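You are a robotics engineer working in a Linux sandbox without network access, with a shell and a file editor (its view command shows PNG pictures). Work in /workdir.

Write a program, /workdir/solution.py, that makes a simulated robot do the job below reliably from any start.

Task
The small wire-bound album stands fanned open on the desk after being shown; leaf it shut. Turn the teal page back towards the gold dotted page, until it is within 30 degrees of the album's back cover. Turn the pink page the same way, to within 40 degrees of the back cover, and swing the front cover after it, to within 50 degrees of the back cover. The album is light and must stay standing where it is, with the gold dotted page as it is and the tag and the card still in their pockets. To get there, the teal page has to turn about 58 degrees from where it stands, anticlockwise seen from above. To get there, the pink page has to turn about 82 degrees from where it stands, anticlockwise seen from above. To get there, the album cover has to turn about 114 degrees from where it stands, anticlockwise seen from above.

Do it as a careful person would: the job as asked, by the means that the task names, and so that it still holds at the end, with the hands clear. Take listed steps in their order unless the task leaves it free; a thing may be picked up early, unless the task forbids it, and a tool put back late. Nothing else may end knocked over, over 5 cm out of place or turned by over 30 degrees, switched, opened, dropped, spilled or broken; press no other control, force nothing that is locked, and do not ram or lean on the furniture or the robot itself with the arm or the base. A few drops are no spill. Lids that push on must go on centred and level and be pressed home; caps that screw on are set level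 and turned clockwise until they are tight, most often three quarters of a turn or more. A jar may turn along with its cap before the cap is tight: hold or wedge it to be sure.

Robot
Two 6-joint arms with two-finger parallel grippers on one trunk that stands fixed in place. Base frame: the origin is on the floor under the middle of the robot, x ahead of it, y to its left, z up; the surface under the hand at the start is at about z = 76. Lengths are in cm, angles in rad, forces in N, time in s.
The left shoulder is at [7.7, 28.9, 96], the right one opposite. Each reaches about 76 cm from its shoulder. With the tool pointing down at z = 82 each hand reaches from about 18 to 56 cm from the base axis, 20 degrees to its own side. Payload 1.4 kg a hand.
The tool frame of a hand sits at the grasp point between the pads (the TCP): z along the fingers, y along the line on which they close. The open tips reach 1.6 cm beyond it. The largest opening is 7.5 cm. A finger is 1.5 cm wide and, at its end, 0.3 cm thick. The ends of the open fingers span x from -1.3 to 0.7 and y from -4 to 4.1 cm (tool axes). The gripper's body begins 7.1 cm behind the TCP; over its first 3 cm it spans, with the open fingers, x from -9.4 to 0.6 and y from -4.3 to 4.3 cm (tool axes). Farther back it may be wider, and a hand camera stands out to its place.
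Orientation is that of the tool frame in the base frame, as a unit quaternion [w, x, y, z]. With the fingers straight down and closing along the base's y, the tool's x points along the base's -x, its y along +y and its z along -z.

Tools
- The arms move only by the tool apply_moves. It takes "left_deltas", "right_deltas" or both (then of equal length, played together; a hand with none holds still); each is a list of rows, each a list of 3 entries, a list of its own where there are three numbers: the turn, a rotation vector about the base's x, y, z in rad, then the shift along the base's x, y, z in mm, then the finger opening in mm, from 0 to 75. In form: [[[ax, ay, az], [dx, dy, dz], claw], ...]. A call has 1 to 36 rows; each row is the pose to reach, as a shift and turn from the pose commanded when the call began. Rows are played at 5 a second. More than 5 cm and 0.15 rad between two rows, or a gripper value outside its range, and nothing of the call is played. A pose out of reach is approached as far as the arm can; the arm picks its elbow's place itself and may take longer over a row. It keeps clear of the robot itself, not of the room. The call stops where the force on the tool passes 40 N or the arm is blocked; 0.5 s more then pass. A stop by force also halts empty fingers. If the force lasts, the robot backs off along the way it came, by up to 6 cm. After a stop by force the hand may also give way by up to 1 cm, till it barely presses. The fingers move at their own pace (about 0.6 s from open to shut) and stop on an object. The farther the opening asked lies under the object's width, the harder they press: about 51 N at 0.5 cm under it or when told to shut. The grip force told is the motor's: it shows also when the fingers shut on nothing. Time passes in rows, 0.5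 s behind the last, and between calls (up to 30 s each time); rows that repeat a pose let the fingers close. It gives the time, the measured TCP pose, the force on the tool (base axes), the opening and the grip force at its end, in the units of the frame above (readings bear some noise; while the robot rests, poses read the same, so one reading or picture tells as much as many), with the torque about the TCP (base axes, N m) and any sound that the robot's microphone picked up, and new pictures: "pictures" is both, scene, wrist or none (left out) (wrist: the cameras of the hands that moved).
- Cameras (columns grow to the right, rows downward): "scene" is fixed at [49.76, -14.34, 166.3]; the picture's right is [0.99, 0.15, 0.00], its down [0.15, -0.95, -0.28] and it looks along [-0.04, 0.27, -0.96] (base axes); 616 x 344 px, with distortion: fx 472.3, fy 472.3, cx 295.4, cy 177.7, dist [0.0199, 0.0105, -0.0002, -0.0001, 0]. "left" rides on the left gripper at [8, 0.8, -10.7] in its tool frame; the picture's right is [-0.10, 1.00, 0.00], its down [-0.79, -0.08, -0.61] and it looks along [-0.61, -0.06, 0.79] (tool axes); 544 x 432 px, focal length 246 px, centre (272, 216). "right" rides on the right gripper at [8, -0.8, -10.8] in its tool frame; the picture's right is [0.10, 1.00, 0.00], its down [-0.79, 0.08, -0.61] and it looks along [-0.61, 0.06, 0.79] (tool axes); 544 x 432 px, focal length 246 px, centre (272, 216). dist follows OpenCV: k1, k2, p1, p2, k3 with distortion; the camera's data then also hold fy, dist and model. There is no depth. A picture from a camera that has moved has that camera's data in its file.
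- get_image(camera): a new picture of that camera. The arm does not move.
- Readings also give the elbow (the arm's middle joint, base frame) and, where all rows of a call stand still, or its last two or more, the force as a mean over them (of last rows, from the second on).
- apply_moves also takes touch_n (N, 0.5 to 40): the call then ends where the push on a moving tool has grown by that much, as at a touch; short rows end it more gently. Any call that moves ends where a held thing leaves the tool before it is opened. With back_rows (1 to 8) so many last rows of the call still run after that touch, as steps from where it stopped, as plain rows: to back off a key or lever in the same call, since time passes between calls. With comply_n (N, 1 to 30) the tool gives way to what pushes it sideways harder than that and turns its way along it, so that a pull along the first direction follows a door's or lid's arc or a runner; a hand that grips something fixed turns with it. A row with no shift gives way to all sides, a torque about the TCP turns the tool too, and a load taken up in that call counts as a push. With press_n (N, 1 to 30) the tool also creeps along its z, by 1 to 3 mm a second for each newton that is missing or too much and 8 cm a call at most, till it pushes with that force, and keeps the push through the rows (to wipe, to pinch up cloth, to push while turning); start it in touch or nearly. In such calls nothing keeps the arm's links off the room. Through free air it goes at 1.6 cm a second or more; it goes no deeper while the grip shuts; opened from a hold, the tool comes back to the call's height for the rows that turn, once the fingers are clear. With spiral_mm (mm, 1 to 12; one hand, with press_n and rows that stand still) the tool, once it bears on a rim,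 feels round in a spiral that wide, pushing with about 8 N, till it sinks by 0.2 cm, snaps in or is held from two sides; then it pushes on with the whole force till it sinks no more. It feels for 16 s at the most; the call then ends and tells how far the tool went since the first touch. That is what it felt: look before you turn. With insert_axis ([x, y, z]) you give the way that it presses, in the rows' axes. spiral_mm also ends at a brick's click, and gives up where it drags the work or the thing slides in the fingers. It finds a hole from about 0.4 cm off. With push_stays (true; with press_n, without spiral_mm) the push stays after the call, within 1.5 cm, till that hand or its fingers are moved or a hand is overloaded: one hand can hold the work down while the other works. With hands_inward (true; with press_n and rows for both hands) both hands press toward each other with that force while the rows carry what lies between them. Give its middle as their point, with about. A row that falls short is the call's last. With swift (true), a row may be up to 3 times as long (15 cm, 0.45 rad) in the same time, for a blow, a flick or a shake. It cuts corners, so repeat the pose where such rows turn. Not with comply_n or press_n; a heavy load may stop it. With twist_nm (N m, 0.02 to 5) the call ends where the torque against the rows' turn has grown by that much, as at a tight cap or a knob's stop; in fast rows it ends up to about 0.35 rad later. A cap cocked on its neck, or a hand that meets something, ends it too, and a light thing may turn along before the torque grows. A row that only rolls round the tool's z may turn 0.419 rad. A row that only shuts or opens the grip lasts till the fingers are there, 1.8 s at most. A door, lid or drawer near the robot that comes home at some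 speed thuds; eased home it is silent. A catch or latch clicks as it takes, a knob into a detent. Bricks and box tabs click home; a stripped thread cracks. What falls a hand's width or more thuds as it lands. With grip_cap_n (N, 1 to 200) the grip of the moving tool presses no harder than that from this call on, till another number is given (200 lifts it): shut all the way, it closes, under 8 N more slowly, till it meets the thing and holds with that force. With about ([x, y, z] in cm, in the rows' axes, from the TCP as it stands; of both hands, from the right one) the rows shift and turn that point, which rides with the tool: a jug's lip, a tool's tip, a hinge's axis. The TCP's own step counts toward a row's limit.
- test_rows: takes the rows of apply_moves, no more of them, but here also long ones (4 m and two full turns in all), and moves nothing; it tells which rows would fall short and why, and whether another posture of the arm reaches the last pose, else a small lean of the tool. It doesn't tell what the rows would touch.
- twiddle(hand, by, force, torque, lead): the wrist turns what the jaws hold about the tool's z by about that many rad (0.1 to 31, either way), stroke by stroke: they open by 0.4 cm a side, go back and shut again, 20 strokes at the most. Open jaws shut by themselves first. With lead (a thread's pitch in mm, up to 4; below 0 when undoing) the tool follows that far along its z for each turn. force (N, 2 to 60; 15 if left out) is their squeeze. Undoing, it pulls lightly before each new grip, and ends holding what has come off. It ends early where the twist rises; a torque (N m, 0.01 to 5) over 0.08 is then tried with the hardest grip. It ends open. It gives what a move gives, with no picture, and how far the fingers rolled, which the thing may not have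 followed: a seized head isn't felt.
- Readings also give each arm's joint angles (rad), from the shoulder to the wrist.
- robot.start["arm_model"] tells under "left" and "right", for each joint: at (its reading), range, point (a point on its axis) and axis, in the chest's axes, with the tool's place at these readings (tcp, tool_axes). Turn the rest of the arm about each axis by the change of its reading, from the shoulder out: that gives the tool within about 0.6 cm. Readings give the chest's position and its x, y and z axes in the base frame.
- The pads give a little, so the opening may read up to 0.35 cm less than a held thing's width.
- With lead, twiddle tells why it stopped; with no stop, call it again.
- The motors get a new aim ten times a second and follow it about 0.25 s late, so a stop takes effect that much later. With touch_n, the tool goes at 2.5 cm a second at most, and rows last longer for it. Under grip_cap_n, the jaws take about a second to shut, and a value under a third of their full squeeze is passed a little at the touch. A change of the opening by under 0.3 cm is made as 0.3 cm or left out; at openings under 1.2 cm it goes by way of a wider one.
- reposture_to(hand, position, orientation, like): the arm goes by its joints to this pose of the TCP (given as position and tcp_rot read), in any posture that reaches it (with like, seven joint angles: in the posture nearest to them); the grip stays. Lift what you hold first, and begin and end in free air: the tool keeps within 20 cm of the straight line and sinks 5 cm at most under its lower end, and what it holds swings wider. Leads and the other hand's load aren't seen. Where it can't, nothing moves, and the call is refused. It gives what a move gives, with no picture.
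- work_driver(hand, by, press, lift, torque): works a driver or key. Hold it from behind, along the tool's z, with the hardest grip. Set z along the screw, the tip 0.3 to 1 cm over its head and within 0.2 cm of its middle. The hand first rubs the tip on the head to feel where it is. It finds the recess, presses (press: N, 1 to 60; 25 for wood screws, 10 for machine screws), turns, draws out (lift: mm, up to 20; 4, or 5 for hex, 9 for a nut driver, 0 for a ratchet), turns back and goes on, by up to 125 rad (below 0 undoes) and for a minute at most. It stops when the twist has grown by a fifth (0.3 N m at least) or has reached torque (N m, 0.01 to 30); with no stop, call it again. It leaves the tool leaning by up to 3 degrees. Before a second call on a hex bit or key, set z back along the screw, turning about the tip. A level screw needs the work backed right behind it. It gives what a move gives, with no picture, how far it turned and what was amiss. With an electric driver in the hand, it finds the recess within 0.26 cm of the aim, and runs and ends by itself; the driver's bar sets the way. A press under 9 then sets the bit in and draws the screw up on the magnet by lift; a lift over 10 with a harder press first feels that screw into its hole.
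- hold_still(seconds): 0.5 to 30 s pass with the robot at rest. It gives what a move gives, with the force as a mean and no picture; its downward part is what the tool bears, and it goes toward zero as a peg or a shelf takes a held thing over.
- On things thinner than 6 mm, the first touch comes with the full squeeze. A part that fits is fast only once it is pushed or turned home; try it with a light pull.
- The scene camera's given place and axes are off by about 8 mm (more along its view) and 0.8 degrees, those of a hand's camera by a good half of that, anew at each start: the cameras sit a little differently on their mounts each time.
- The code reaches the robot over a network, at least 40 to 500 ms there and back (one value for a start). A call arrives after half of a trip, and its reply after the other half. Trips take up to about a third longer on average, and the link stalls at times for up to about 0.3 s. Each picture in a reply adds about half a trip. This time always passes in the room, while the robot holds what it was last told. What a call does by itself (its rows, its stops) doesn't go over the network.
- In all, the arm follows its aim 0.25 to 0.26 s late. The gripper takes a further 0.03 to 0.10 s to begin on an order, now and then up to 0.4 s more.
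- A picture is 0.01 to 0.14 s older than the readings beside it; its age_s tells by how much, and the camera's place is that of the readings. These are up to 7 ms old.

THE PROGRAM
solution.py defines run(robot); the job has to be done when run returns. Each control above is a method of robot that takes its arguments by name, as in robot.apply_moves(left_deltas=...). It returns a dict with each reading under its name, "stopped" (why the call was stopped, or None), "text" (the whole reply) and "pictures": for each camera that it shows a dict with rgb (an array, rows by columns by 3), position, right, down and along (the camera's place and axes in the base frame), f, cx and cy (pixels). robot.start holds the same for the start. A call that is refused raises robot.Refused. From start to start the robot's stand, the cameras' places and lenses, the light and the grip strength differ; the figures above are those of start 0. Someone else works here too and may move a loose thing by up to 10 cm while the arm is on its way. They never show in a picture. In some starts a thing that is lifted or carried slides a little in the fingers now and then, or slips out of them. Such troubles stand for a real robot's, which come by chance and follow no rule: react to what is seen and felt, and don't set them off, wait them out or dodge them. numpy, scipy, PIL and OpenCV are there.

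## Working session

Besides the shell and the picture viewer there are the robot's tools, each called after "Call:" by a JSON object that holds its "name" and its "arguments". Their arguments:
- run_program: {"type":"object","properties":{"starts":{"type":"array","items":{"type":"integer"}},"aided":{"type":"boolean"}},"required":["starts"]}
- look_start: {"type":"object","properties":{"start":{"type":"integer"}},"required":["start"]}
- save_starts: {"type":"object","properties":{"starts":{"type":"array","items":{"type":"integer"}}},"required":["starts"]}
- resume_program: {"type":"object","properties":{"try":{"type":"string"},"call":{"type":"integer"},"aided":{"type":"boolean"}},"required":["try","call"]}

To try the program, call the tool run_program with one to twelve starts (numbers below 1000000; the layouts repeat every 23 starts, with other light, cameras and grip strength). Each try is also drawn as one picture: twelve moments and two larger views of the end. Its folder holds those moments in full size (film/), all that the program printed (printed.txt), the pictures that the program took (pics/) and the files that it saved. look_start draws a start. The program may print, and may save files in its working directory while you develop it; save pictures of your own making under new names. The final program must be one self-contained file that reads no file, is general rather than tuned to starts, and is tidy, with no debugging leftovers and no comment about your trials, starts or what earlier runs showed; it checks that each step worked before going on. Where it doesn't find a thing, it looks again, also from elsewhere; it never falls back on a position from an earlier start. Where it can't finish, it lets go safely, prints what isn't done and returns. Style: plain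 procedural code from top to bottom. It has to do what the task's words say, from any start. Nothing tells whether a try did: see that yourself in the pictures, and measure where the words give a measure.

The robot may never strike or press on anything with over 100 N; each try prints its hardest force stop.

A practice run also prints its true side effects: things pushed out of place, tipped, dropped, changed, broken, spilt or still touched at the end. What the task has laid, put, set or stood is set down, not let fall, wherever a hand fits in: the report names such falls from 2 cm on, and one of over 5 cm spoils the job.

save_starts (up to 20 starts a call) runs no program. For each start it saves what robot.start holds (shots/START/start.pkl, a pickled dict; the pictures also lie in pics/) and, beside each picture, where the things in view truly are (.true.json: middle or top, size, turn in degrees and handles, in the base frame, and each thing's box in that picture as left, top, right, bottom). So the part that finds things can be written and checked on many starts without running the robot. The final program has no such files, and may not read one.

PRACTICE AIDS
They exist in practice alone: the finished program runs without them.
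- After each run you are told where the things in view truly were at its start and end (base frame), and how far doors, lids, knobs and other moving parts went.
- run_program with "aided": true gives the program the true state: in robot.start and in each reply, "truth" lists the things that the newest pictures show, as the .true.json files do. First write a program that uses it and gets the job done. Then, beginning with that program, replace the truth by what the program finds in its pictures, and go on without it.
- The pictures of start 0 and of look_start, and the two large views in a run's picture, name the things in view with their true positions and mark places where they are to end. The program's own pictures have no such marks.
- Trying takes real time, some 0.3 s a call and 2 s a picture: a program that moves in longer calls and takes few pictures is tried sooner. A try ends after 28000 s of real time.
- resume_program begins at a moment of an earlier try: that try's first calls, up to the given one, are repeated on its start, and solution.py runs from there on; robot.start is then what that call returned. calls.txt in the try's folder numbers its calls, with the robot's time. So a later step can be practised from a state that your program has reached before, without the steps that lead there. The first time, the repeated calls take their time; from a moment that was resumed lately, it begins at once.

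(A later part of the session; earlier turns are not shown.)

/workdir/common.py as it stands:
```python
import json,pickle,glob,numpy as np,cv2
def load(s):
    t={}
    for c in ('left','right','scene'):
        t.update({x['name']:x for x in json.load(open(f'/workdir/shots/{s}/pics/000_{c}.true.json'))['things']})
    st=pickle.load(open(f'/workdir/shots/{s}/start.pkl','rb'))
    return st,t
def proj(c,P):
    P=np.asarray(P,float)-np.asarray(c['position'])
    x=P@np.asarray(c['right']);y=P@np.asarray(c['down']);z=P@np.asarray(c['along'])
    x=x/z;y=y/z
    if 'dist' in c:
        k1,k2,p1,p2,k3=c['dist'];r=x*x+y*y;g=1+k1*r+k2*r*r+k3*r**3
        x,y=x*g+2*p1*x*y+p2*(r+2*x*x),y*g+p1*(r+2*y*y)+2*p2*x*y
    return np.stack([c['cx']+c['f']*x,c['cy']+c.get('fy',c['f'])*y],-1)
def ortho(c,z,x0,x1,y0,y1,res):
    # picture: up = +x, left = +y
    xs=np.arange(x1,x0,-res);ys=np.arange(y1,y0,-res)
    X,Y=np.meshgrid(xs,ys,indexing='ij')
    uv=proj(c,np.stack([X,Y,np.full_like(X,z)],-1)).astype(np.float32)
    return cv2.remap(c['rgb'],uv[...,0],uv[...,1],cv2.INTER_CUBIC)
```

Call:
{"name": "run_program", "arguments": {"starts": [0,3,8,14,20,25,33,39], "aided": true}}

```text
start 0: the program ran to its end; ended at 112 s after 42 calls; force stops 0; side effects: none; picture: runs/006_start0/film.png
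truly, at the start (base frame, cm): teal page middle [59.4, 2.8, 82.3], turned to 70.0 degrees (shut 0.0, open 182.0); pink page middle [58.7, 8.0, 82.0], turned to 100.0 degrees (shut 0.0, open 186.0); album cover middle [60.2, 14.8, 82.2], turned to 139.3 degrees (shut 0.0, open 194.0); journal card middle [56.7, 1.3, 84.8], turned -150.0 degrees; dotted tag middle [61.6, 8.2, 84.0], turned -180.0 degrees; scrapbook album middle [69.5, -1.2, 82.2], turned -90.0 degrees; gold dotted page middle [69.5, -1.6, 82.6], turned to 3.2 degrees (shut 0.0, open 178.0); blank chipboard tag middle [53.8, -44.0, 76.4], turned -87.0 degrees
truly, at the end (base frame, cm): teal page middle [67.7, -2.3, 82.3], turned to 15.1 degrees (shut 0.0, open 182.0); pink page middle [67.1, -1.6, 82.0], turned to 16.4 degrees (shut 0.0, open 186.0); album cover middle [65.0, -2.2, 82.2], turned to 25.4 degrees (shut 0.0, open 194.0); blank chipboard tag middle [53.8, -44.0, 76.4], turned -87.0 degrees; blank chipboard tag middle [54.2, -53.5, 76.4], turned -92.0 degrees; craft mat middle [58.0, -53.5, 76.1], turned -90.0 degrees; metal table lamp middle [70.0, 38.4, 108.1], turned -90.0 degrees; blank chipboard tag middle [54.6, -63.0, 76.4], turned -85.0 degrees; lamp button middle [67.6, 34.3, 78.9], slid to -0.0 (shut 0.0, open 0.4); lid middle [74.0, -48.2, 85.6], turned -59.0 degrees; lid middle [74.6, -39.0, 85.6], turned -112.0 degrees
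truly, parts that move: teal page turns from 0 (shut) to 182 (open) degrees: 70 at the start, 14.4 to 70 on the way, 15.1 at the end; pink page turns from 0 (shut) to 186 (open) degrees: 100 at the start, 16 to 101.8 on the way, 16.4 at the end; album cover turns from 0 (shut) to 194 (open) degrees: 139.3 at the start, 25.4 to 141.5 on the way, 25.4 at the end; gold dotted page turns from 0 (shut) to 178 (open) degrees: 3.2 at the start, 3.2 to 3.9 on the way, 3.9 at the end; lamp button slides from 0 (shut) to 4 (open) mm: -0 at the start, -0 to -0 on the way, -0 at the end; clips drawer slides from 0 (shut) to 240 (open) mm: -0 at the start, -0 to -0 on the way, -0 at the end; white drawer slides from 0 (shut) to 240 (open) mm: 0 at the start, 0 to 0 on the way, 0 at the end; purple drawer slides from 0 (shut) to 240 (open) mm: 0 at the start, 0 to 0 on the way, 0 at the end

start 3: the program ran to its end; ended at 114 s after 42 calls; force stops 0; side effects: none; picture: runs/006_start3/film.png
truly, at the start (base frame, cm): teal page middle [59.4, 2.8, 82.3], turned to 70.0 degrees (shut 0.0, open 182.0); pink page middle [58.7, 8.0, 82.0], turned to 100.0 degrees (shut 0.0, open 186.0); album cover middle [60.2, 14.8, 82.2], turned to 139.3 degrees (shut 0.0, open 194.0); journal card middle [56.7, 1.3, 84.8], turned -150.0 degrees; dotted tag middle [61.6, 8.2, 84.0], turned -180.0 degrees; scrapbook album middle [69.5, -1.2, 82.2], turned -90.0 degrees; gold dotted page middle [69.5, -1.6, 82.6], turned to 3.2 degrees (shut 0.0, open 178.0); blank chipboard tag middle [53.8, -44.0, 76.4], turned -87.0 degrees
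truly, at the end (base frame, cm): teal page middle [67.5, -2.3, 82.3], turned to 15.5 degrees (shut 0.0, open 182.0); pink page middle [67.0, -1.5, 82.0], turned to 16.8 degrees (shut 0.0, open 186.0); album cover middle [64.8, -2.0, 82.2], turned to 26.4 degrees (shut 0.0, open 194.0); blank chipboard tag middle [53.8, -44.0, 76.4], turned -87.0 degrees; blank chipboard tag middle [54.2, -53.5, 76.4], turned -92.0 degrees; craft mat middle [58.0, -53.5, 76.1], turned -90.0 degrees; metal table lamp middle [70.0, 38.4, 108.1], turned -90.0 degrees; blank chipboard tag middle [54.6, -63.0, 76.4], turned -85.0 degrees; lamp button middle [67.6, 34.3, 78.9], slid to -0.0 (shut 0.0, open 0.4)
truly, parts that move: teal page turns from 0 (shut) to 182 (open) degrees: 70 at the start, 15.1 to 70 on the way, 15.5 at the end; pink page turns from 0 (shut) to 186 (open) degrees: 100 at the start, 16.4 to 101.4 on the way, 16.8 at the end; album cover turns from 0 (shut) to 194 (open) degrees: 139.3 at the start, 26.4 to 141.1 on the way, 26.4 at the end; gold dotted page turns from 0 (shut) to 178 (open) degrees: 3.2 at the start, 3.1 to 3.5 on the way, 3.5 at the end; lamp button slides from 0 (shut) to 4 (open) mm: -0 at the start, -0 to -0 on the way, -0 at the end; twine drawer slides from 0 (shut) to 240 (open) mm: 0 at the start, 0 to 0 on the way, 0 at the end; tickets drawer slides from 0 (shut) to 240 (open) mm: 0 at the start, 0 to 0 on the way, 0 at the end; clips drawer slides from 0 (shut) to 240 (open) mm: -0 at the start, -0 to -0 on the way, -0 at the end

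start 8: the program ran to its end; ended at 113 s after 42 calls; force stops 0; side effects: none; picture: runs/006_start8/film.png
truly, at the start (base frame, cm): teal page middle [54.4, -2.2, 82.3], turned to 70.0 degrees (shut 0.0, open 182.0); pink page middle [53.7, 3.0, 82.0], turned to 100.0 degrees (shut 0.0, open 186.0); album cover middle [55.2, 9.9, 82.2], turned to 139.3 degrees (shut 0.0, open 194.0); journal card middle [51.7, -3.7, 84.8], turned -150.0 degrees; dotted tag middle [56.6, 3.2, 84.0], turned -180.0 degrees; scrapbook album middle [64.5, -6.2, 82.2], turned -90.0 degrees; gold dotted page middle [64.5, -6.6, 82.6], turned to 3.2 degrees (shut 0.0, open 178.0); metal table lamp middle [65.0, 33.4, 108.1], turned -90.0 degrees; lamp button middle [62.6, 29.3, 78.9], slid to -0.0 (shut 0.0, open 0.4); blank chipboard tag middle [48.8, -49.0, 76.4], turned -87.0 degrees
truly, at the end (base frame, cm): teal page middle [61.7, -7.2, 82.3], turned to 18.5 degrees (shut 0.0, open 182.0); pink page middle [61.0, -6.4, 82.0], turned to 21.5 degrees (shut 0.0, open 186.0); album cover middle [59.3, -7.1, 82.2], turned to 27.4 degrees (shut 0.0, open 194.0); blank chipboard tag middle [48.8, -49.0, 76.4], turned -87.0 degrees; metal table lamp middle [65.0, 33.4, 108.1], turned -90.0 degrees; blank chipboard tag middle [49.2, -58.5, 76.4], turned -92.0 degrees; craft mat middle [53.0, -58.5, 76.1], turned -90.0 degrees; lamp button middle [62.6, 29.3, 78.9], slid to -0.0 (shut 0.0, open 0.4); blank chipboard tag middle [49.6, -68.0, 76.4], turned -85.0 degrees; lid middle [69.6, -44.0, 85.6], turned -112.0 degrees; lid middle [69.0, -53.2, 85.6], turned -59.0 degrees; lid middle [71.2, -48.6, 85.6], turned -80.0 degrees; white paint bottle middle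 [69.6, -44.0, 81.0], turned -112.0 degrees; pink paint bottle middle [69.0, -53.2, 81.0], turned -59.0 degrees; lamp shade middle [65.0, 33.4, 128.9], turned to 0.0 degrees (shut 0.0, open 360.0)
truly, parts that move: teal page turns from 0 (shut) to 182 (open) degrees: 70 at the start, 17.9 to 70 on the way, 18.5 at the end; pink page turns from 0 (shut) to 186 (open) degrees: 100 at the start, 21.5 to 102 on the way, 21.5 at the end; album cover turns from 0 (shut) to 194 (open) degrees: 139.3 at the start, 27.4 to 141.6 on the way, 27.4 at the end; gold dotted page turns from 0 (shut) to 178 (open) degrees: 3.2 at the start, 3 to 3.6 on the way, 3 at the end; lamp button slides from 0 (shut) to 4 (open) mm: -0 at the start, -0 to -0 on the way, -0 at the end; lamp shade turns from 0 (shut) to 360 (open) degrees: 0 at the start, 0 to 0 on the way, 0 at the end; twine drawer slides from 0 (shut) to 240 (open) mm: 0 at the start, 0 to 0 on the way, 0 at the end; tickets drawer slides from 0 (shut) to 240 (open) mm: 0 at the start, 0 to 0 on the way, 0 at the end

start 14: the program ran to its end; ended at 116 s after 42 calls; force stops 0; side effects: none; picture: runs/006_start14/film.png
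truly, at the start (base frame, cm): teal page middle [54.4, -2.2, 82.3], turned to 70.0 degrees (shut 0.0, open 182.0); pink page middle [53.7, 3.0, 82.0], turned to 100.0 degrees (shut 0.0, open 186.0); album cover middle [55.2, 9.8, 82.2], turned to 139.3 degrees (shut 0.0, open 194.0); journal card middle [51.7, -3.7, 84.8], turned -150.0 degrees; dotted tag middle [56.6, 3.2, 84.0], turned -180.0 degrees; metal table lamp middle [65.0, 33.4, 108.1], turned -90.0 degrees; gold dotted page middle [64.5, -6.6, 82.6], turned to 3.2 degrees (shut 0.0, open 178.0); blank chipboard tag middle [48.8, -49.0, 76.4], turned -87.0 degrees; scrapbook album middle [64.5, -6.2, 82.2], turned -90.0 degrees; lamp button middle [62.6, 29.3, 78.9], slid to -0.0 (shut 0.0, open 0.4); scrapbook layout middle [75.5, -18.5, 91.3], turned -90.0 degrees
truly, at the end (base frame, cm): teal page middle [62.0, -7.3, 82.3], turned to 17.3 degrees (shut 0.0, open 182.0); pink page middle [61.3, -6.4, 82.0], turned to 19.6 degrees (shut 0.0, open 186.0); album cover middle [59.7, -7.2, 82.2], turned to 25.5 degrees (shut 0.0, open 194.0); blank chipboard tag middle [48.8, -49.0, 76.4], turned -87.0 degrees; blank chipboard tag middle [49.2, -58.5, 76.4], turned -92.0 degrees; metal table lamp middle [65.0, 33.4, 108.1], turned -90.0 degrees; craft mat middle [53.0, -58.5, 76.1], turned -90.0 degrees; blank chipboard tag middle [49.6, -68.0, 76.4], turned -85.0 degrees; lamp button middle [62.6, 29.3, 78.9], slid to -0.0 (shut 0.0, open 0.4); lid middle [69.6, -44.0, 85.6], turned -112.0 degrees; lid middle [69.0, -53.2, 85.6], turned -59.0 degrees; lid middle [71.2, -48.6, 85.6], turned -80.0 degrees; white paint bottle middle [69.6, -44.0, 81.0], turned -112.0 degrees; pink paint bottle middle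 [69.0, -53.2, 81.0], turned -59.0 degrees; lamp shade middle [65.0, 33.4, 128.9], turned to 0.0 degrees (shut 0.0, open 360.0); teal paint bottle middle [71.2, -48.6, 81.0], turned -80.0 degrees
truly, parts that move: teal page turns from 0 (shut) to 182 (open) degrees: 70 at the start, 16.3 to 70 on the way, 17.3 at the end; pink page turns from 0 (shut) to 186 (open) degrees: 100 at the start, 19.6 to 102.2 on the way, 19.6 at the end; album cover turns from 0 (shut) to 194 (open) degrees: 139.3 at the start, 25.5 to 141.7 on the way, 25.5 at the end; gold dotted page turns from 0 (shut) to 178 (open) degrees: 3.2 at the start, 3.1 to 3.8 on the way, 3.2 at the end; lamp button slides from 0 (shut) to 4 (open) mm: -0 at the start, -0 to -0 on the way, -0 at the end; lamp shade turns from 0 (shut) to 360 (open) degrees: 0 at the start, 0 to 0 on the way, 0 at the end; twine drawer slides from 0 (shut) to 240 (open) mm: 0 at the start, 0 to 0 on the way, 0 at the end; tickets drawer slides from 0 (shut) to 240 (open) mm: 0 at the start, 0 to 0 on the way, 0 at the end

start 20: the program ran to its end; ended at 111 s after 42 calls; force stops 0; side effects: none; picture: runs/006_start20/film.png
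truly, at the start (base frame, cm): teal page middle [54.4, -2.2, 82.3], turned to 70.0 degrees (shut 0.0, open 182.0); pink page middle [53.7, 3.0, 82.0], turned to 100.0 degrees (shut 0.0, open 186.0); album cover middle [55.2, 9.9, 82.2], turned to 139.3 degrees (shut 0.0, open 194.0); journal card middle [51.7, -3.7, 84.8], turned -150.0 degrees; dotted tag middle [56.6, 3.2, 84.0], turned -180.0 degrees; metal table lamp middle [65.0, 33.4, 108.1], turned -90.0 degrees; gold dotted page middle [64.5, -6.6, 82.6], turned to 3.2 degrees (shut 0.0, open 178.0); scrapbook album middle [64.5, -6.2, 82.2], turned -90.0 degrees; lamp button middle [62.6, 29.3, 78.9], slid to -0.0 (shut 0.0, open 0.4)
truly, at the end (base frame, cm): teal page middle [61.5, -7.2, 82.3], turned to 19.9 degrees (shut 0.0, open 182.0); pink page middle [60.1, -6.2, 82.0], turned to 26.7 degrees (shut 0.0, open 186.0); album cover middle [58.4, -6.7, 82.2], turned to 32.6 degrees (shut 0.0, open 194.0); blank chipboard tag middle [48.8, -49.0, 76.4], turned -87.0 degrees; blank chipboard tag middle [49.2, -58.5, 76.4], turned -92.0 degrees; metal table lamp middle [65.0, 33.4, 108.1], turned -90.0 degrees; craft mat middle [53.0, -58.5, 76.1], turned -90.0 degrees; blank chipboard tag middle [49.6, -68.0, 76.4], turned -85.0 degrees; lamp button middle [62.6, 29.3, 78.9], slid to -0.0 (shut 0.0, open 0.4); lid middle [69.6, -44.0, 85.6], turned -112.0 degrees; lid middle [69.0, -53.2, 85.6], turned -59.0 degrees; lid middle [71.2, -48.6, 85.6], turned -80.0 degrees; white paint bottle middle [69.6, -44.0, 81.0], turned -112.0 degrees; pink paint bottle middle [69.0, -53.2, 81.0], turned -59.0 degrees; lamp shade middle [65.0, 33.4, 128.9], turned to 0.0 degrees (shut 0.0, open 360.0); teal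 paint bottle middle [71.2, -48.6, 81.0], turned -80.0 degrees
truly, parts that move: teal page turns from 0 (shut) to 182 (open) degrees: 70 at the start, 19.4 to 70 on the way, 19.9 at the end; pink page turns from 0 (shut) to 186 (open) degrees: 100 at the start, 26.7 to 102.1 on the way, 26.7 at the end; album cover turns from 0 (shut) to 194 (open) degrees: 139.3 at the start, 32.6 to 141.8 on the way, 32.6 at the end; gold dotted page turns from 0 (shut) to 178 (open) degrees: 3.2 at the start, 3 to 3.6 on the way, 3 at the end; lamp button slides from 0 (shut) to 4 (open) mm: -0 at the start, -0 to -0 on the way, -0 at the end; lamp shade turns from 0 (shut) to 360 (open) degrees: 0 at the start, 0 to 0 on the way, 0 at the end; tickets drawer slides from 0 (shut) to 240 (open) mm: 0 at the start, 0 to 0 on the way, 0 at the end; twine drawer slides from 0 (shut) to 240 (open) mm: 0 at the start, 0 to 0 on the way, 0 at the end

start 25: the program ran to its end; ended at 113 s after 42 calls; force stops 0; side effects: none; picture: runs/006_start25/film.png
truly, at the start (base frame, cm): teal page middle [54.4, -2.2, 82.3], turned to 70.0 degrees (shut 0.0, open 182.0); pink page middle [53.7, 3.0, 82.0], turned to 100.0 degrees (shut 0.0, open 186.0); album cover middle [55.2, 9.9, 82.2], turned to 139.3 degrees (shut 0.0, open 194.0); journal card middle [51.7, -3.7, 84.8], turned -150.0 degrees; dotted tag middle [56.6, 3.2, 84.0], turned -180.0 degrees; gold dotted page middle [64.5, -6.6, 82.6], turned to 3.2 degrees (shut 0.0, open 178.0); scrapbook album middle [64.5, -6.2, 82.2], turned -90.0 degrees; blank chipboard tag middle [48.8, -49.0, 76.4], turned -87.0 degrees; metal table lamp middle [65.0, 33.4, 108.1], turned -90.0 degrees; scrapbook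 layout middle [75.5, -18.5, 91.3], turned -90.0 degrees; lamp button middle [62.6, 29.3, 78.9], slid to -0.0 (shut 0.0, open 0.4); lid middle [69.6, -44.0, 85.6], turned -112.0 degrees
truly, at the end (base frame, cm): teal page middle [62.2, -7.2, 82.3], turned to 15.9 degrees (shut 0.0, open 182.0); pink page middle [60.2, -6.2, 82.0], turned to 26.3 degrees (shut 0.0, open 186.0); album cover middle [58.4, -6.7, 82.2], turned to 32.8 degrees (shut 0.0, open 194.0); blank chipboard tag middle [48.8, -49.0, 76.4], turned -87.0 degrees; blank chipboard tag middle [49.2, -58.5, 76.4], turned -92.0 degrees; metal table lamp middle [65.0, 33.4, 108.1], turned -90.0 degrees; craft mat middle [53.0, -58.5, 76.1], turned -90.0 degrees; blank chipboard tag middle [49.6, -68.0, 76.4], turned -85.0 degrees; lid middle [69.6, -44.0, 85.6], turned -112.0 degrees; lamp button middle [62.6, 29.3, 78.9], slid to -0.0 (shut 0.0, open 0.4); lid middle [69.0, -53.2, 85.6], turned -59.0 degrees; lid middle [71.2, -48.6, 85.6], turned -80.0 degrees; white paint bottle middle [69.6, -44.0, 81.0], turned -112.0 degrees; pink paint bottle middle [69.0, -53.2, 81.0], turned -59.0 degrees; lamp shade middle [65.0, 33.4, 128.9], turned to 0.0 degrees (shut 0.0, open 360.0); teal paint bottle middle [71.2, -48.6, 81.0], turned -80.0 degrees
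truly, parts that move: teal page turns from 0 (shut) to 182 (open) degrees: 70 at the start, 15.1 to 70 on the way, 15.9 at the end; pink page turns from 0 (shut) to 186 (open) degrees: 100 at the start, 25.9 to 101.8 on the way, 26.3 at the end; album cover turns from 0 (shut) to 194 (open) degrees: 139.3 at the start, 32.8 to 141.4 on the way, 32.8 at the end; gold dotted page turns from 0 (shut) to 178 (open) degrees: 3.2 at the start, 2.9 to 3.6 on the way, 3 at the end; lamp button slides from 0 (shut) to 4 (open) mm: -0 at the start, -0 to -0 on the way, -0 at the end; lamp shade turns from 0 (shut) to 360 (open) degrees: 0 at the start, 0 to 0 on the way, 0 at the end; tickets drawer slides from 0 (shut) to 240 (open) mm: 0 at the start, 0 to 0 on the way, 0 at the end; twine drawer slides from 0 (shut) to 240 (open) mm: 0 at the start, 0 to 0 on the way, 0 at the end

start 33: the program ran to its end; ended at 117 s after 42 calls; force stops 0; side effects: none; picture: runs/006_start33/film.png
truly, at the start (base frame, cm): teal page middle [54.4, -2.2, 82.3], turned to 70.0 degrees (shut 0.0, open 182.0); pink page middle [53.7, 3.0, 82.0], turned to 100.0 degrees (shut 0.0, open 186.0); album cover middle [55.2, 9.9, 82.2], turned to 139.3 degrees (shut 0.0, open 194.0); journal card middle [51.7, -3.7, 84.8], turned -150.0 degrees; dotted tag middle [56.6, 3.2, 84.0], turned -180.0 degrees; gold dotted page middle [64.5, -6.6, 82.6], turned to 3.2 degrees (shut 0.0, open 178.0); scrapbook album middle [64.5, -6.2, 82.2], turned -90.0 degrees; blank chipboard tag middle [48.8, -49.0, 76.4], turned -87.0 degrees; scrapbook layout middle [75.5, -18.5, 91.3], turned -90.0 degrees; lid middle [69.6, -44.0, 85.6], turned -112.0 degrees
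truly, at the end (base frame, cm): teal page middle [62.3, -7.3, 82.3], turned to 15.7 degrees (shut 0.0, open 182.0); pink page middle [61.3, -6.4, 82.0], turned to 19.6 degrees (shut 0.0, open 186.0); album cover middle [59.6, -7.2, 82.2], turned to 25.7 degrees (shut 0.0, open 194.0); blank chipboard tag middle [48.8, -49.0, 76.4], turned -87.0 degrees; blank chipboard tag middle [49.2, -58.5, 76.4], turned -92.0 degrees; metal table lamp middle [65.0, 33.4, 108.1], turned -90.0 degrees; craft mat middle [53.0, -58.5, 76.1], turned -90.0 degrees; blank chipboard tag middle [49.6, -68.0, 76.4], turned -85.0 degrees; lamp button middle [62.6, 29.3, 78.9], slid to -0.0 (shut 0.0, open 0.4); lid middle [69.6, -44.0, 85.6], turned -112.0 degrees; lid middle [69.0, -53.2, 85.6], turned -59.0 degrees; lid middle [71.2, -48.6, 85.6], turned -80.0 degrees; white paint bottle middle [69.6, -44.0, 81.0], turned -112.0 degrees; pink paint bottle middle [69.0, -53.2, 81.0], turned -59.0 degrees; teal paint bottle middle [71.2, -48.6, 81.0], turned -80.0 degrees
truly, parts that move: teal page turns from 0 (shut) to 182 (open) degrees: 70 at the start, 14.9 to 70 on the way, 15.7 at the end; pink page turns from 0 (shut) to 186 (open) degrees: 100 at the start, 19.1 to 101.6 on the way, 19.6 at the end; album cover turns from 0 (shut) to 194 (open) degrees: 139.3 at the start, 25.7 to 141.8 on the way, 25.7 at the end; gold dotted page turns from 0 (shut) to 178 (open) degrees: 3.2 at the start, 3.1 to 3.7 on the way, 3.3 at the end; lamp button slides from 0 (shut) to 4 (open) mm: -0 at the start, -0 to -0 on the way, -0 at the end; lamp shade turns from 0 (shut) to 360 (open) degrees: 0 at the start, 0 to 0 on the way, 0 at the end; tickets drawer slides from 0 (shut) to 240 (open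) mm: 0 at the start, 0 to 0 on the way, 0 at the end; twine drawer slides from 0 (shut) to 240 (open) mm: 0 at the start, 0 to 0 on the way, 0 at the end

start 39: the program ran to its end; ended at 117 s after 42 calls; force stops 0; side effects: none; picture: runs/006_start39/film.png
truly, at the start (base frame, cm): teal page middle [54.4, -2.2, 82.3], turned to 70.0 degrees (shut 0.0, open 182.0); pink page middle [53.7, 3.0, 82.0], turned to 100.0 degrees (shut 0.0, open 186.0); album cover middle [55.2, 9.9, 82.2], turned to 139.3 degrees (shut 0.0, open 194.0); journal card middle [51.7, -3.7, 84.8], turned -150.0 degrees; dotted tag middle [56.6, 3.2, 84.0], turned -180.0 degrees; gold dotted page middle [64.5, -6.6, 82.6], turned to 3.2 degrees (shut 0.0, open 178.0); scrapbook album middle [64.5, -6.2, 82.2], turned -90.0 degrees
truly, at the end (base frame, cm): teal page middle [61.1, -7.1, 82.3], turned to 21.7 degrees (shut 0.0, open 182.0); pink page middle [60.4, -6.3, 82.0], turned to 24.4 degrees (shut 0.0, open 186.0); album cover middle [58.7, -6.9, 82.2], turned to 30.3 degrees (shut 0.0, open 194.0); blank chipboard tag middle [48.8, -49.0, 76.4], turned -87.0 degrees; blank chipboard tag middle [49.2, -58.5, 76.4], turned -92.0 degrees; metal table lamp middle [65.0, 33.4, 108.1], turned -90.0 degrees; craft mat middle [53.0, -58.5, 76.1], turned -90.0 degrees; lamp button middle [62.6, 29.3, 78.9], slid to -0.0 (shut 0.0, open 0.4); blank chipboard tag middle [49.6, -68.0, 76.4], turned -85.0 degrees; lid middle [69.6, -44.0, 85.6], turned -112.0 degrees; lid middle [69.0, -53.2, 85.6], turned -59.0 degrees; lid middle [71.2, -48.6, 85.6], turned -80.0 degrees; white paint bottle middle [69.6, -44.0, 81.0], turned -112.0 degrees; pink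 paint bottle middle [69.0, -53.2, 81.0], turned -59.0 degrees; lamp shade middle [65.0, 33.4, 128.9], turned to 0.0 degrees (shut 0.0, open 360.0); teal paint bottle middle [71.2, -48.6, 81.0], turned -80.0 degrees
truly, parts that move: teal page turns from 0 (shut) to 182 (open) degrees: 70 at the start, 21.7 to 70 on the way, 21.7 at the end; pink page turns from 0 (shut) to 186 (open) degrees: 100 at the start, 24.4 to 101.4 on the way, 24.4 at the end; album cover turns from 0 (shut) to 194 (open) degrees: 139.3 at the start, 30.3 to 141.3 on the way, 30.3 at the end; gold dotted page turns from 0 (shut) to 178 (open) degrees: 3.2 at the start, 2.8 to 3.4 on the way, 2.9 at the end; lamp button slides from 0 (shut) to 4 (open) mm: -0 at the start, -0 to -0 on the way, -0 at the end; lamp shade turns from 0 (shut) to 360 (open) degrees: 0 at the start, 0 to 0 on the way, 0 at the end; twine drawer slides from 0 (shut) to 240 (open) mm: 0 at the start, 0 to 0 on the way, 0 at the end; tickets drawer slides from 0 (shut) to 240 (open) mm: 0 at the start, 0 to 0 on the way, 0 at the end
```

```bash
cd /workdir; cat >> common.py <<'E'
def dataset(pattern='/workdir/runs/006_start*'):
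    """list of dict(start, kind, cam, reply, pivot, dirs[gold,teal,pink,cover], now)"""
    out=[]
    for d in sorted(glob.glob(pattern),key=lambda d:int(d.split('start')[-1])):
        L,M=pickle.load(open(d+'/log.pkl','rb'));known={'gold dotted page':dict(now=3.2)}
        for i,r in enumerate(L):
            t={x['name']:x for x in r['truth']};known.update(t)
            p=np.array(known['teal page']['pivot'][:2]);c=known['album cover']
            v=np.array(c['handles'][0][:2])-np.array(c['pivot'][:2])
            back=np.degrees(np.arctan2(v[1],v[0]))+c['now']+0.0
            back=(back+180)%360-180
            now=[known[k]['now'] for k in('gold dotted page','teal page','pink page','album cover')]
            for name,cam in r['pictures'].items():
                out.append(dict(start=int(d.split('start')[-1]),i=i,kind=r['kind'],name=name,cam=cam,reply=r,pivot=p,back=back,now=now,model=M))
    return out
def sheet(ims,n):
    ims=list(ims)+[np.zeros_like(ims[0])]*(-len(ims)%n)
    return np.vstack([np.hstack(ims[i:i+n]) for i in range(0,len(ims),n)])
E
python3 - <<'E'
from common import *
D=dataset()
print(len(D),[round(d['back'],1) for d in D[:26]])
ims=[]
for s in (0,3,8,14,20,25,33,39):
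    P=[d for d in D if d['start']==s and d['kind']=='park']
    for d in (P[2],P[4],P[6]):
        p=d['pivot'];im=ortho(d['cam'],88.5,p[0]-16,p[0]+8,p[1]-24,p[1]+6,0.1)
        im=(255*(im/255.)**0.7).astype(np.uint8).copy()
        cv2.putText(im,f"{s} {d['now'][1:]}",(3,14),0,0.45,(0,255,255),1);ims.append(im[...,::-1])
cv2.imwrite('pics/o.png',sheet(ims,6))
ims=[d['cam']['rgb'][::-1,::-1,::-1][150:] for d in D if d['kind']=='lookout' and d['start'] in (3,)]
ims+=[d['cam']['rgb'][::-1,::-1,::-1][150:] for d in D if d['kind']=='lookout' and d['start'] in (39,)][-1:]
cv2.imwrite('pics/a.png',sheet(ims,3))
E
```

```text
192 [np.float64(-81.3), np.float64(-81.3), np.float64(-81.3), np.float64(-81.3), np.float64(-80.6), np.float64(-80.6), np.float64(-80.6), np.float64(-80.4), np.float64(-80.3), np.float64(-80.3), np.float64(-80.3), np.float64(-79.7), np.float64(-79.7), np.float64(-79.7), np.float64(-79.4), np.float64(-79.4), np.float64(-79.4), np.float64(-79.4), np.float64(-82.3), np.float64(-82.3), np.float64(-82.3), np.float64(-83.0), np.float64(-83.0), np.float64(-83.0), np.float64(-81.3), np.float64(-81.3)]Traceback (most recent call last):
  File "<stdin>", line 11, in <module>
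  File "/workdir/common.py", line 39, in sheet
    return np.vstack([np.hstack(ims[i:i+n]) for i in range(0,len(ims),n)])
                      ~~~~~~~~~^^^^^^^^^^^^
    return _nx.concatenate(arrs, 1, dtype=dtype, casting=casting)
           ~~~~~~~~~~~~~~~^^^^^^^^^^^^^^^^^^^^^^^^^^^^^^^^^^^^^^^
ValueError: all the input array dimensions except for the concatenation axis must match exactly, but along dimension 0, the array at index 0 has size 240 and the array at index 1 has size 241
```

View /workdir/pics/o.png

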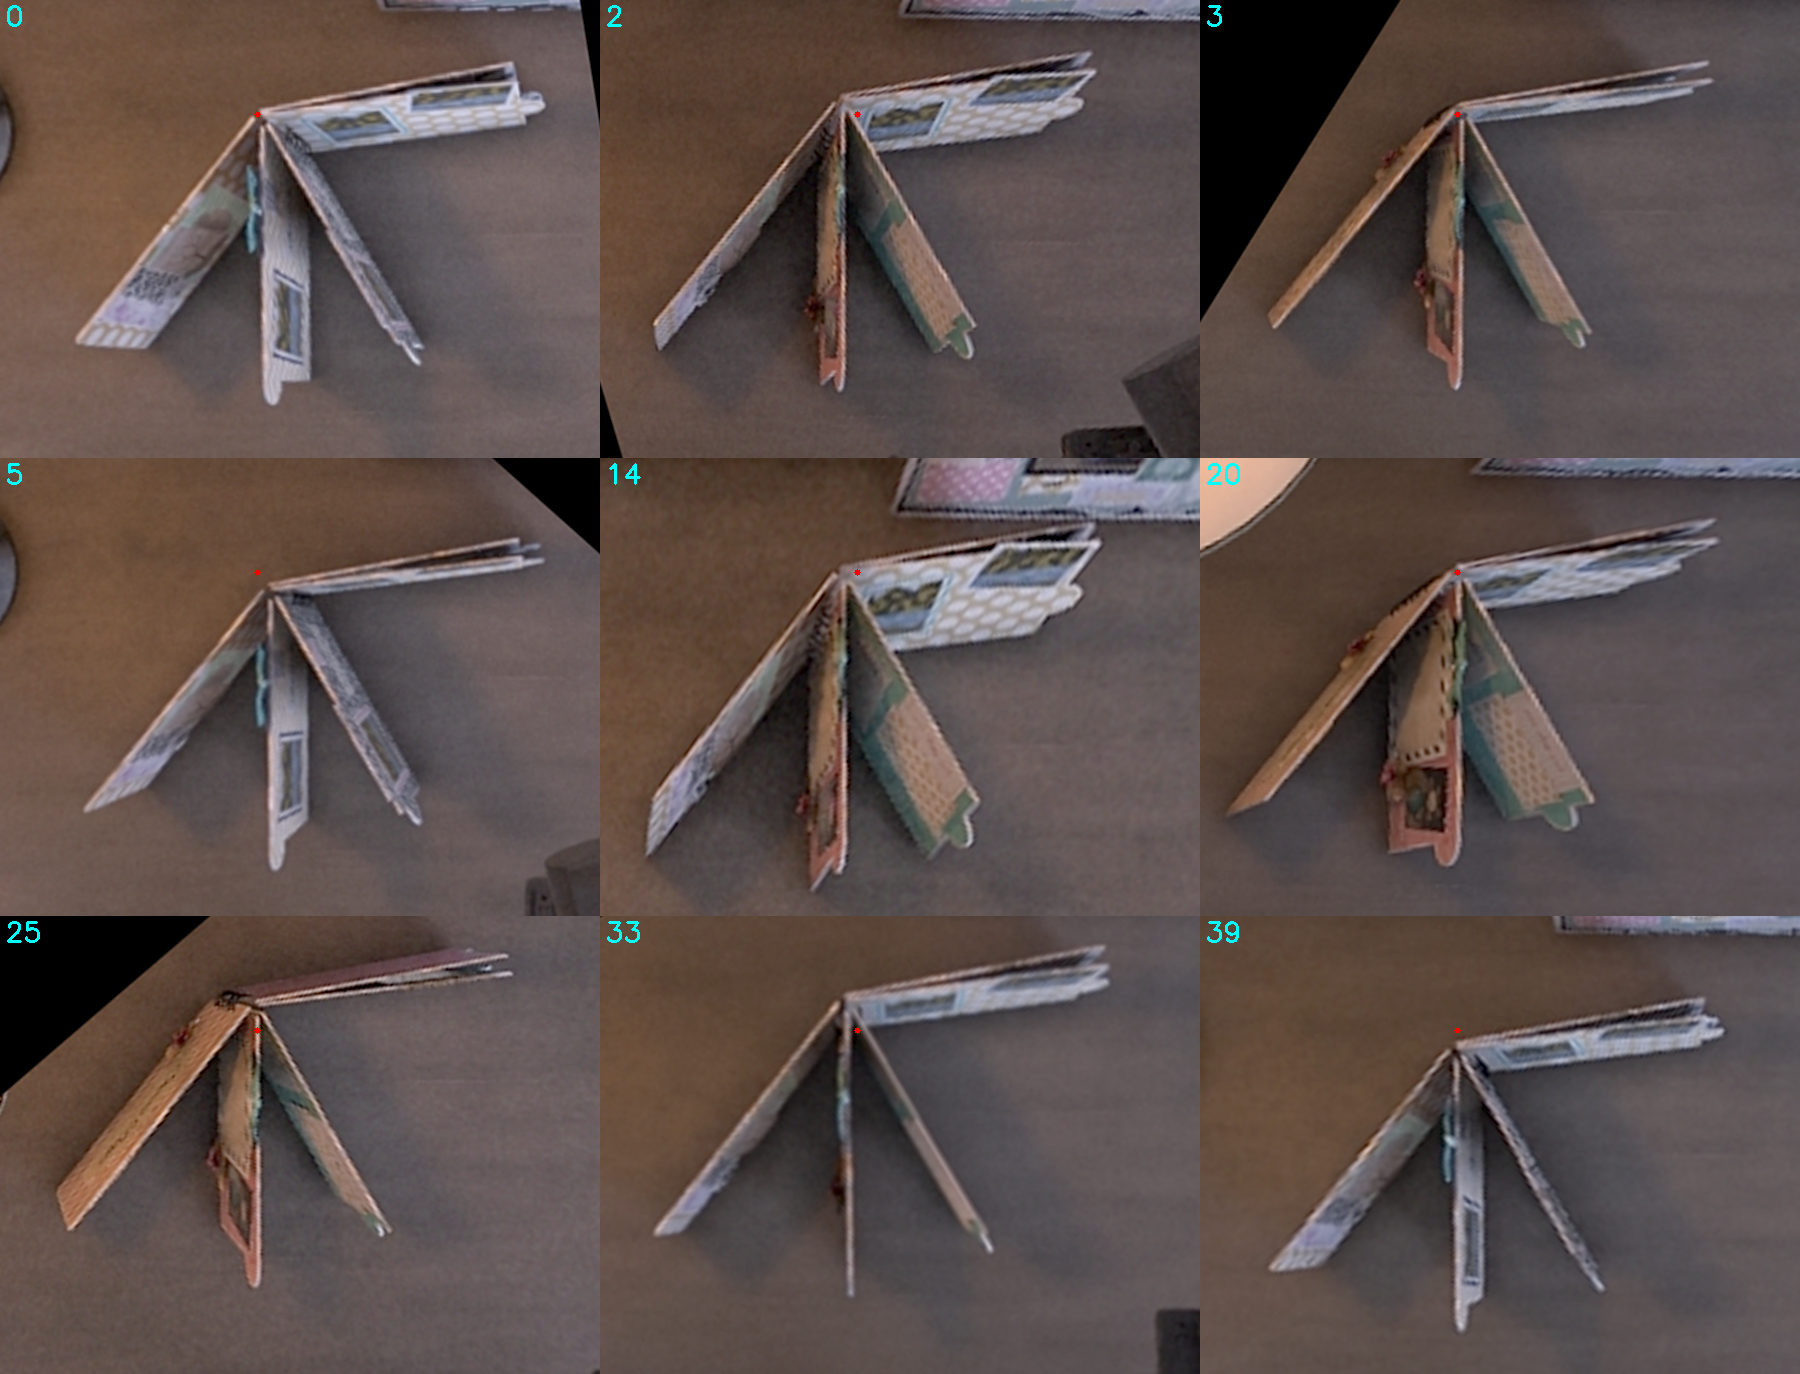

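View /workdir/pics/a.png

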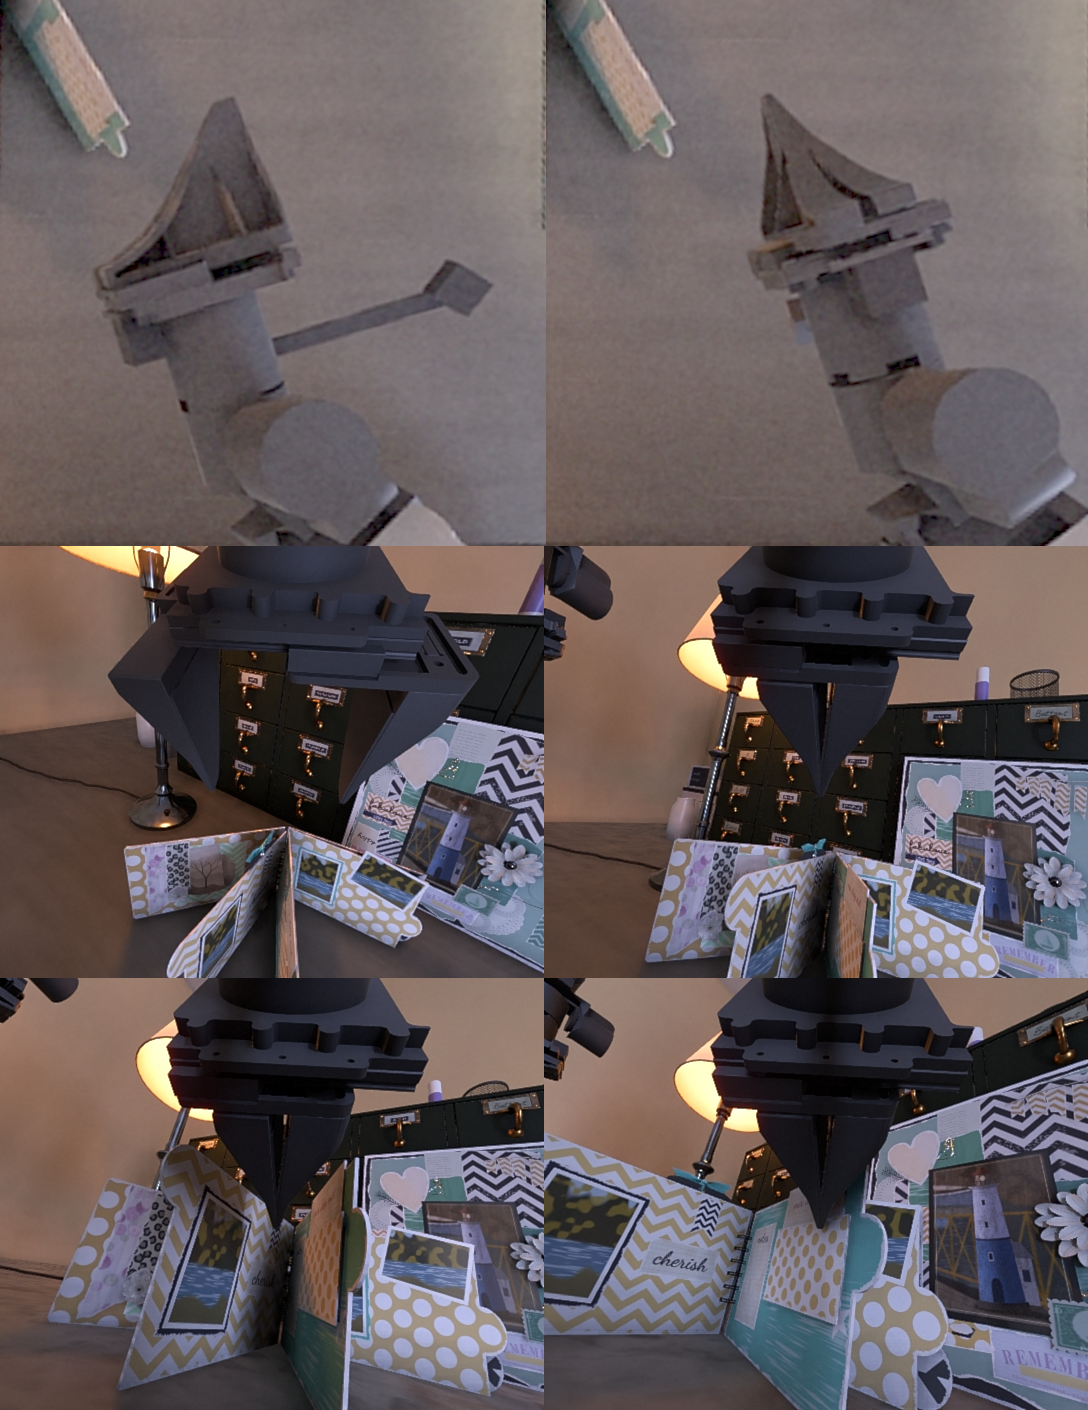

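```bash
cd /workdir; sed -i 's/xs=np.arange(x1,x0,-res);ys=np.arange(y1,y0,-res)/xs=x1-res*np.arange(round((x1-x0)\/res));ys=y1-res*np.arange(round((y1-y0)\/res))/' common.py
python3 - <<'E'
from common import *
D=dataset()
ims=[]
for s in (0,3,8,14,20,25,33,39):
    P=[d for d in D if d['start']==s and d['kind']=='park']
    for d in (P[2],P[4],P[6]):
        p=d['pivot'];im=ortho(d['cam'],88.5,p[0]-16,p[0]+8,p[1]-24,p[1]+6,0.1)
        im=(255*(im/255.)**0.7).astype(np.uint8).copy()
        cv2.putText(im,f"{s} {d['now'][1:]}",(3,14),0,0.45,(0,255,255),1);ims.append(im[...,::-1])
cv2.imwrite('pics/o2.png',sheet(ims,6))
ims=[d['cam']['rgb'][::-1,::-1,::-1][150:] for d in D if d['kind']=='lookout' and d['start'] in (3,)]
ims+=[d['cam']['rgb'][::-1,::-1,::-1][150:] for d in D if d['kind']=='lookout' and d['start'] in (39,)][-1:]
cv2.imwrite('pics/a2.png',sheet(ims,3))
E
```

```text
(no output)
```

View /workdir/pics/o2.png

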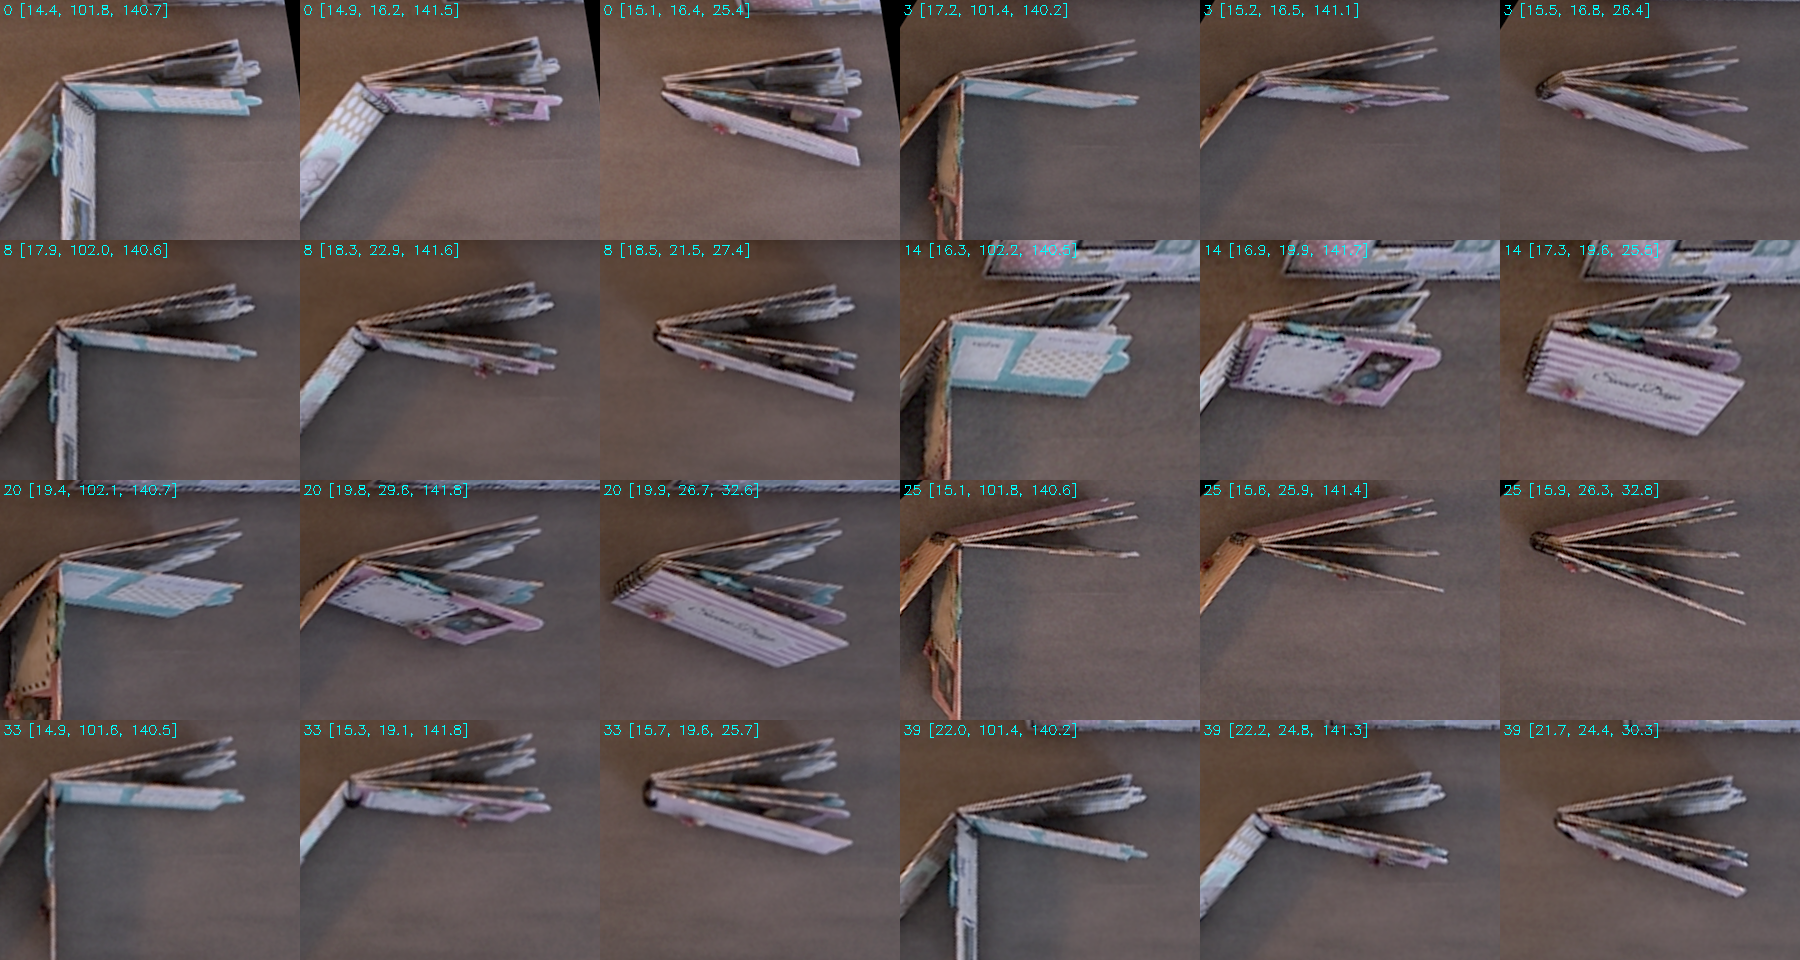

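View /workdir/pics/a2.png

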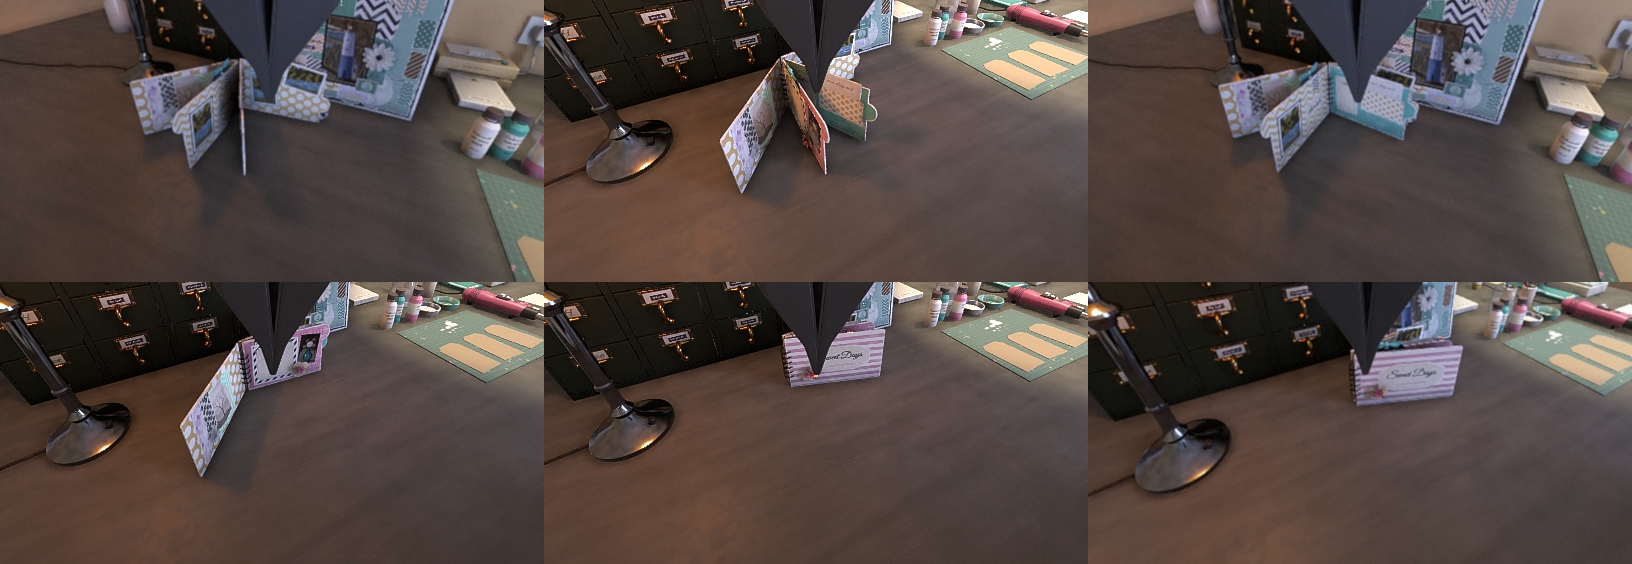

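```bash
cd /workdir; cat > vis0.py <<'E'
from common import *
from scipy.ndimage import map_coordinates
from scipy.optimize import minimize
TOP=88.45
def prep(cam):
    im=cam['rgb'].astype(np.float32)
    return np.log(cv2.GaussianBlur(im[...,0],(0,0),0.5)+15)
def samp(L,cam,P):
    uv=proj(cam,P);return map_coordinates(L,[uv[...,1],uv[...,0]],order=1,mode='nearest')
def prof(L,cam,p,th,w=0.4,off=0):
    r=np.arange(2,17.6,0.5);t=np.radians(th)[:,None]
    u=np.stack([np.cos(t),np.sin(t),0*t],-1);n=np.stack([-np.sin(t),np.cos(t),0*t],-1)
    P=np.array([p[0],p[1],TOP])+r[None,:,None]*u+off*n
    s=np.sign(((cam['position']-P)*n).sum(-1))[...,None]
    c=samp(L,cam,P);far=samp(L,cam,P-s*w*n);near=samp(L,cam,P+s*w*n)
    return np.clip((c-far)/0.3,-1,1).mean(1),np.clip((c-near)/0.3,-1,1).mean(1)
if __name__=='__main__':
    D=[d for d in dataset() if d['kind']=='park']
    th=np.arange(-60,-250,-0.5);rows=[]
    for s in (0,3,8,14,20,25,33,39):
        P=[d for d in D if d['start']==s];d=P[0];L=prep(d['cam'])
        dirs=-80-np.array([0,4]+d['now'][1:])
        best=max(((sum(x.sum()*k for x,k in zip(prof(L,d['cam'],d['pivot']+[a,b],dirs+c),(1,.5))),a,b,c) for a in np.arange(-2.4,2.5,.2) for b in np.arange(-2.4,2.5,.2) for c in (-1,0,1)))
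        print(s,np.round(best,2));o=np.array(best[1:3])
        ims=[]
        for d in (P[0],P[2],P[4],P[6]):
            a,b=prof(prep(d['cam']),d['cam'],d['pivot']+o,th)
            im=np.full((130,len(th)+20,3),255,np.uint8)
            for k in [0]+d['now']:
                x=int((-60-(d['back']+1.3-k))*2);cv2.line(im,(x,0),(x,130),(0,200,0),1)
            cv2.line(im,(0,85),(400,85),(200,200,200),1)
            for v,c in((b,(255,150,150)),(a,(0,0,255))):cv2.polylines(im,[np.stack([np.arange(len(th)),85-80*v],-1).astype(np.int32)],False,c,1)
            ims.append(im)
        rows.append(np.hstack(ims))
    cv2.imwrite('pics/p.png',np.vstack(rows))
E
python3 vis0.py
```

```text
0 [ 4.93  0.2  -0.2   1.  ]
3 [ 5.36  0.8  -0.2  -1.  ]
8 [ 4.78 -0.2   0.2   0.  ]
14 [5.09 0.4  1.   0.  ]
20 [ 4.67  0.6  -0.2  -1.  ]
25 [5.18 2.   0.2  0.  ]
33 [5.38 2.4  1.   1.  ]
39 [ 4.67 -0.8   0.2   0.  ]
```

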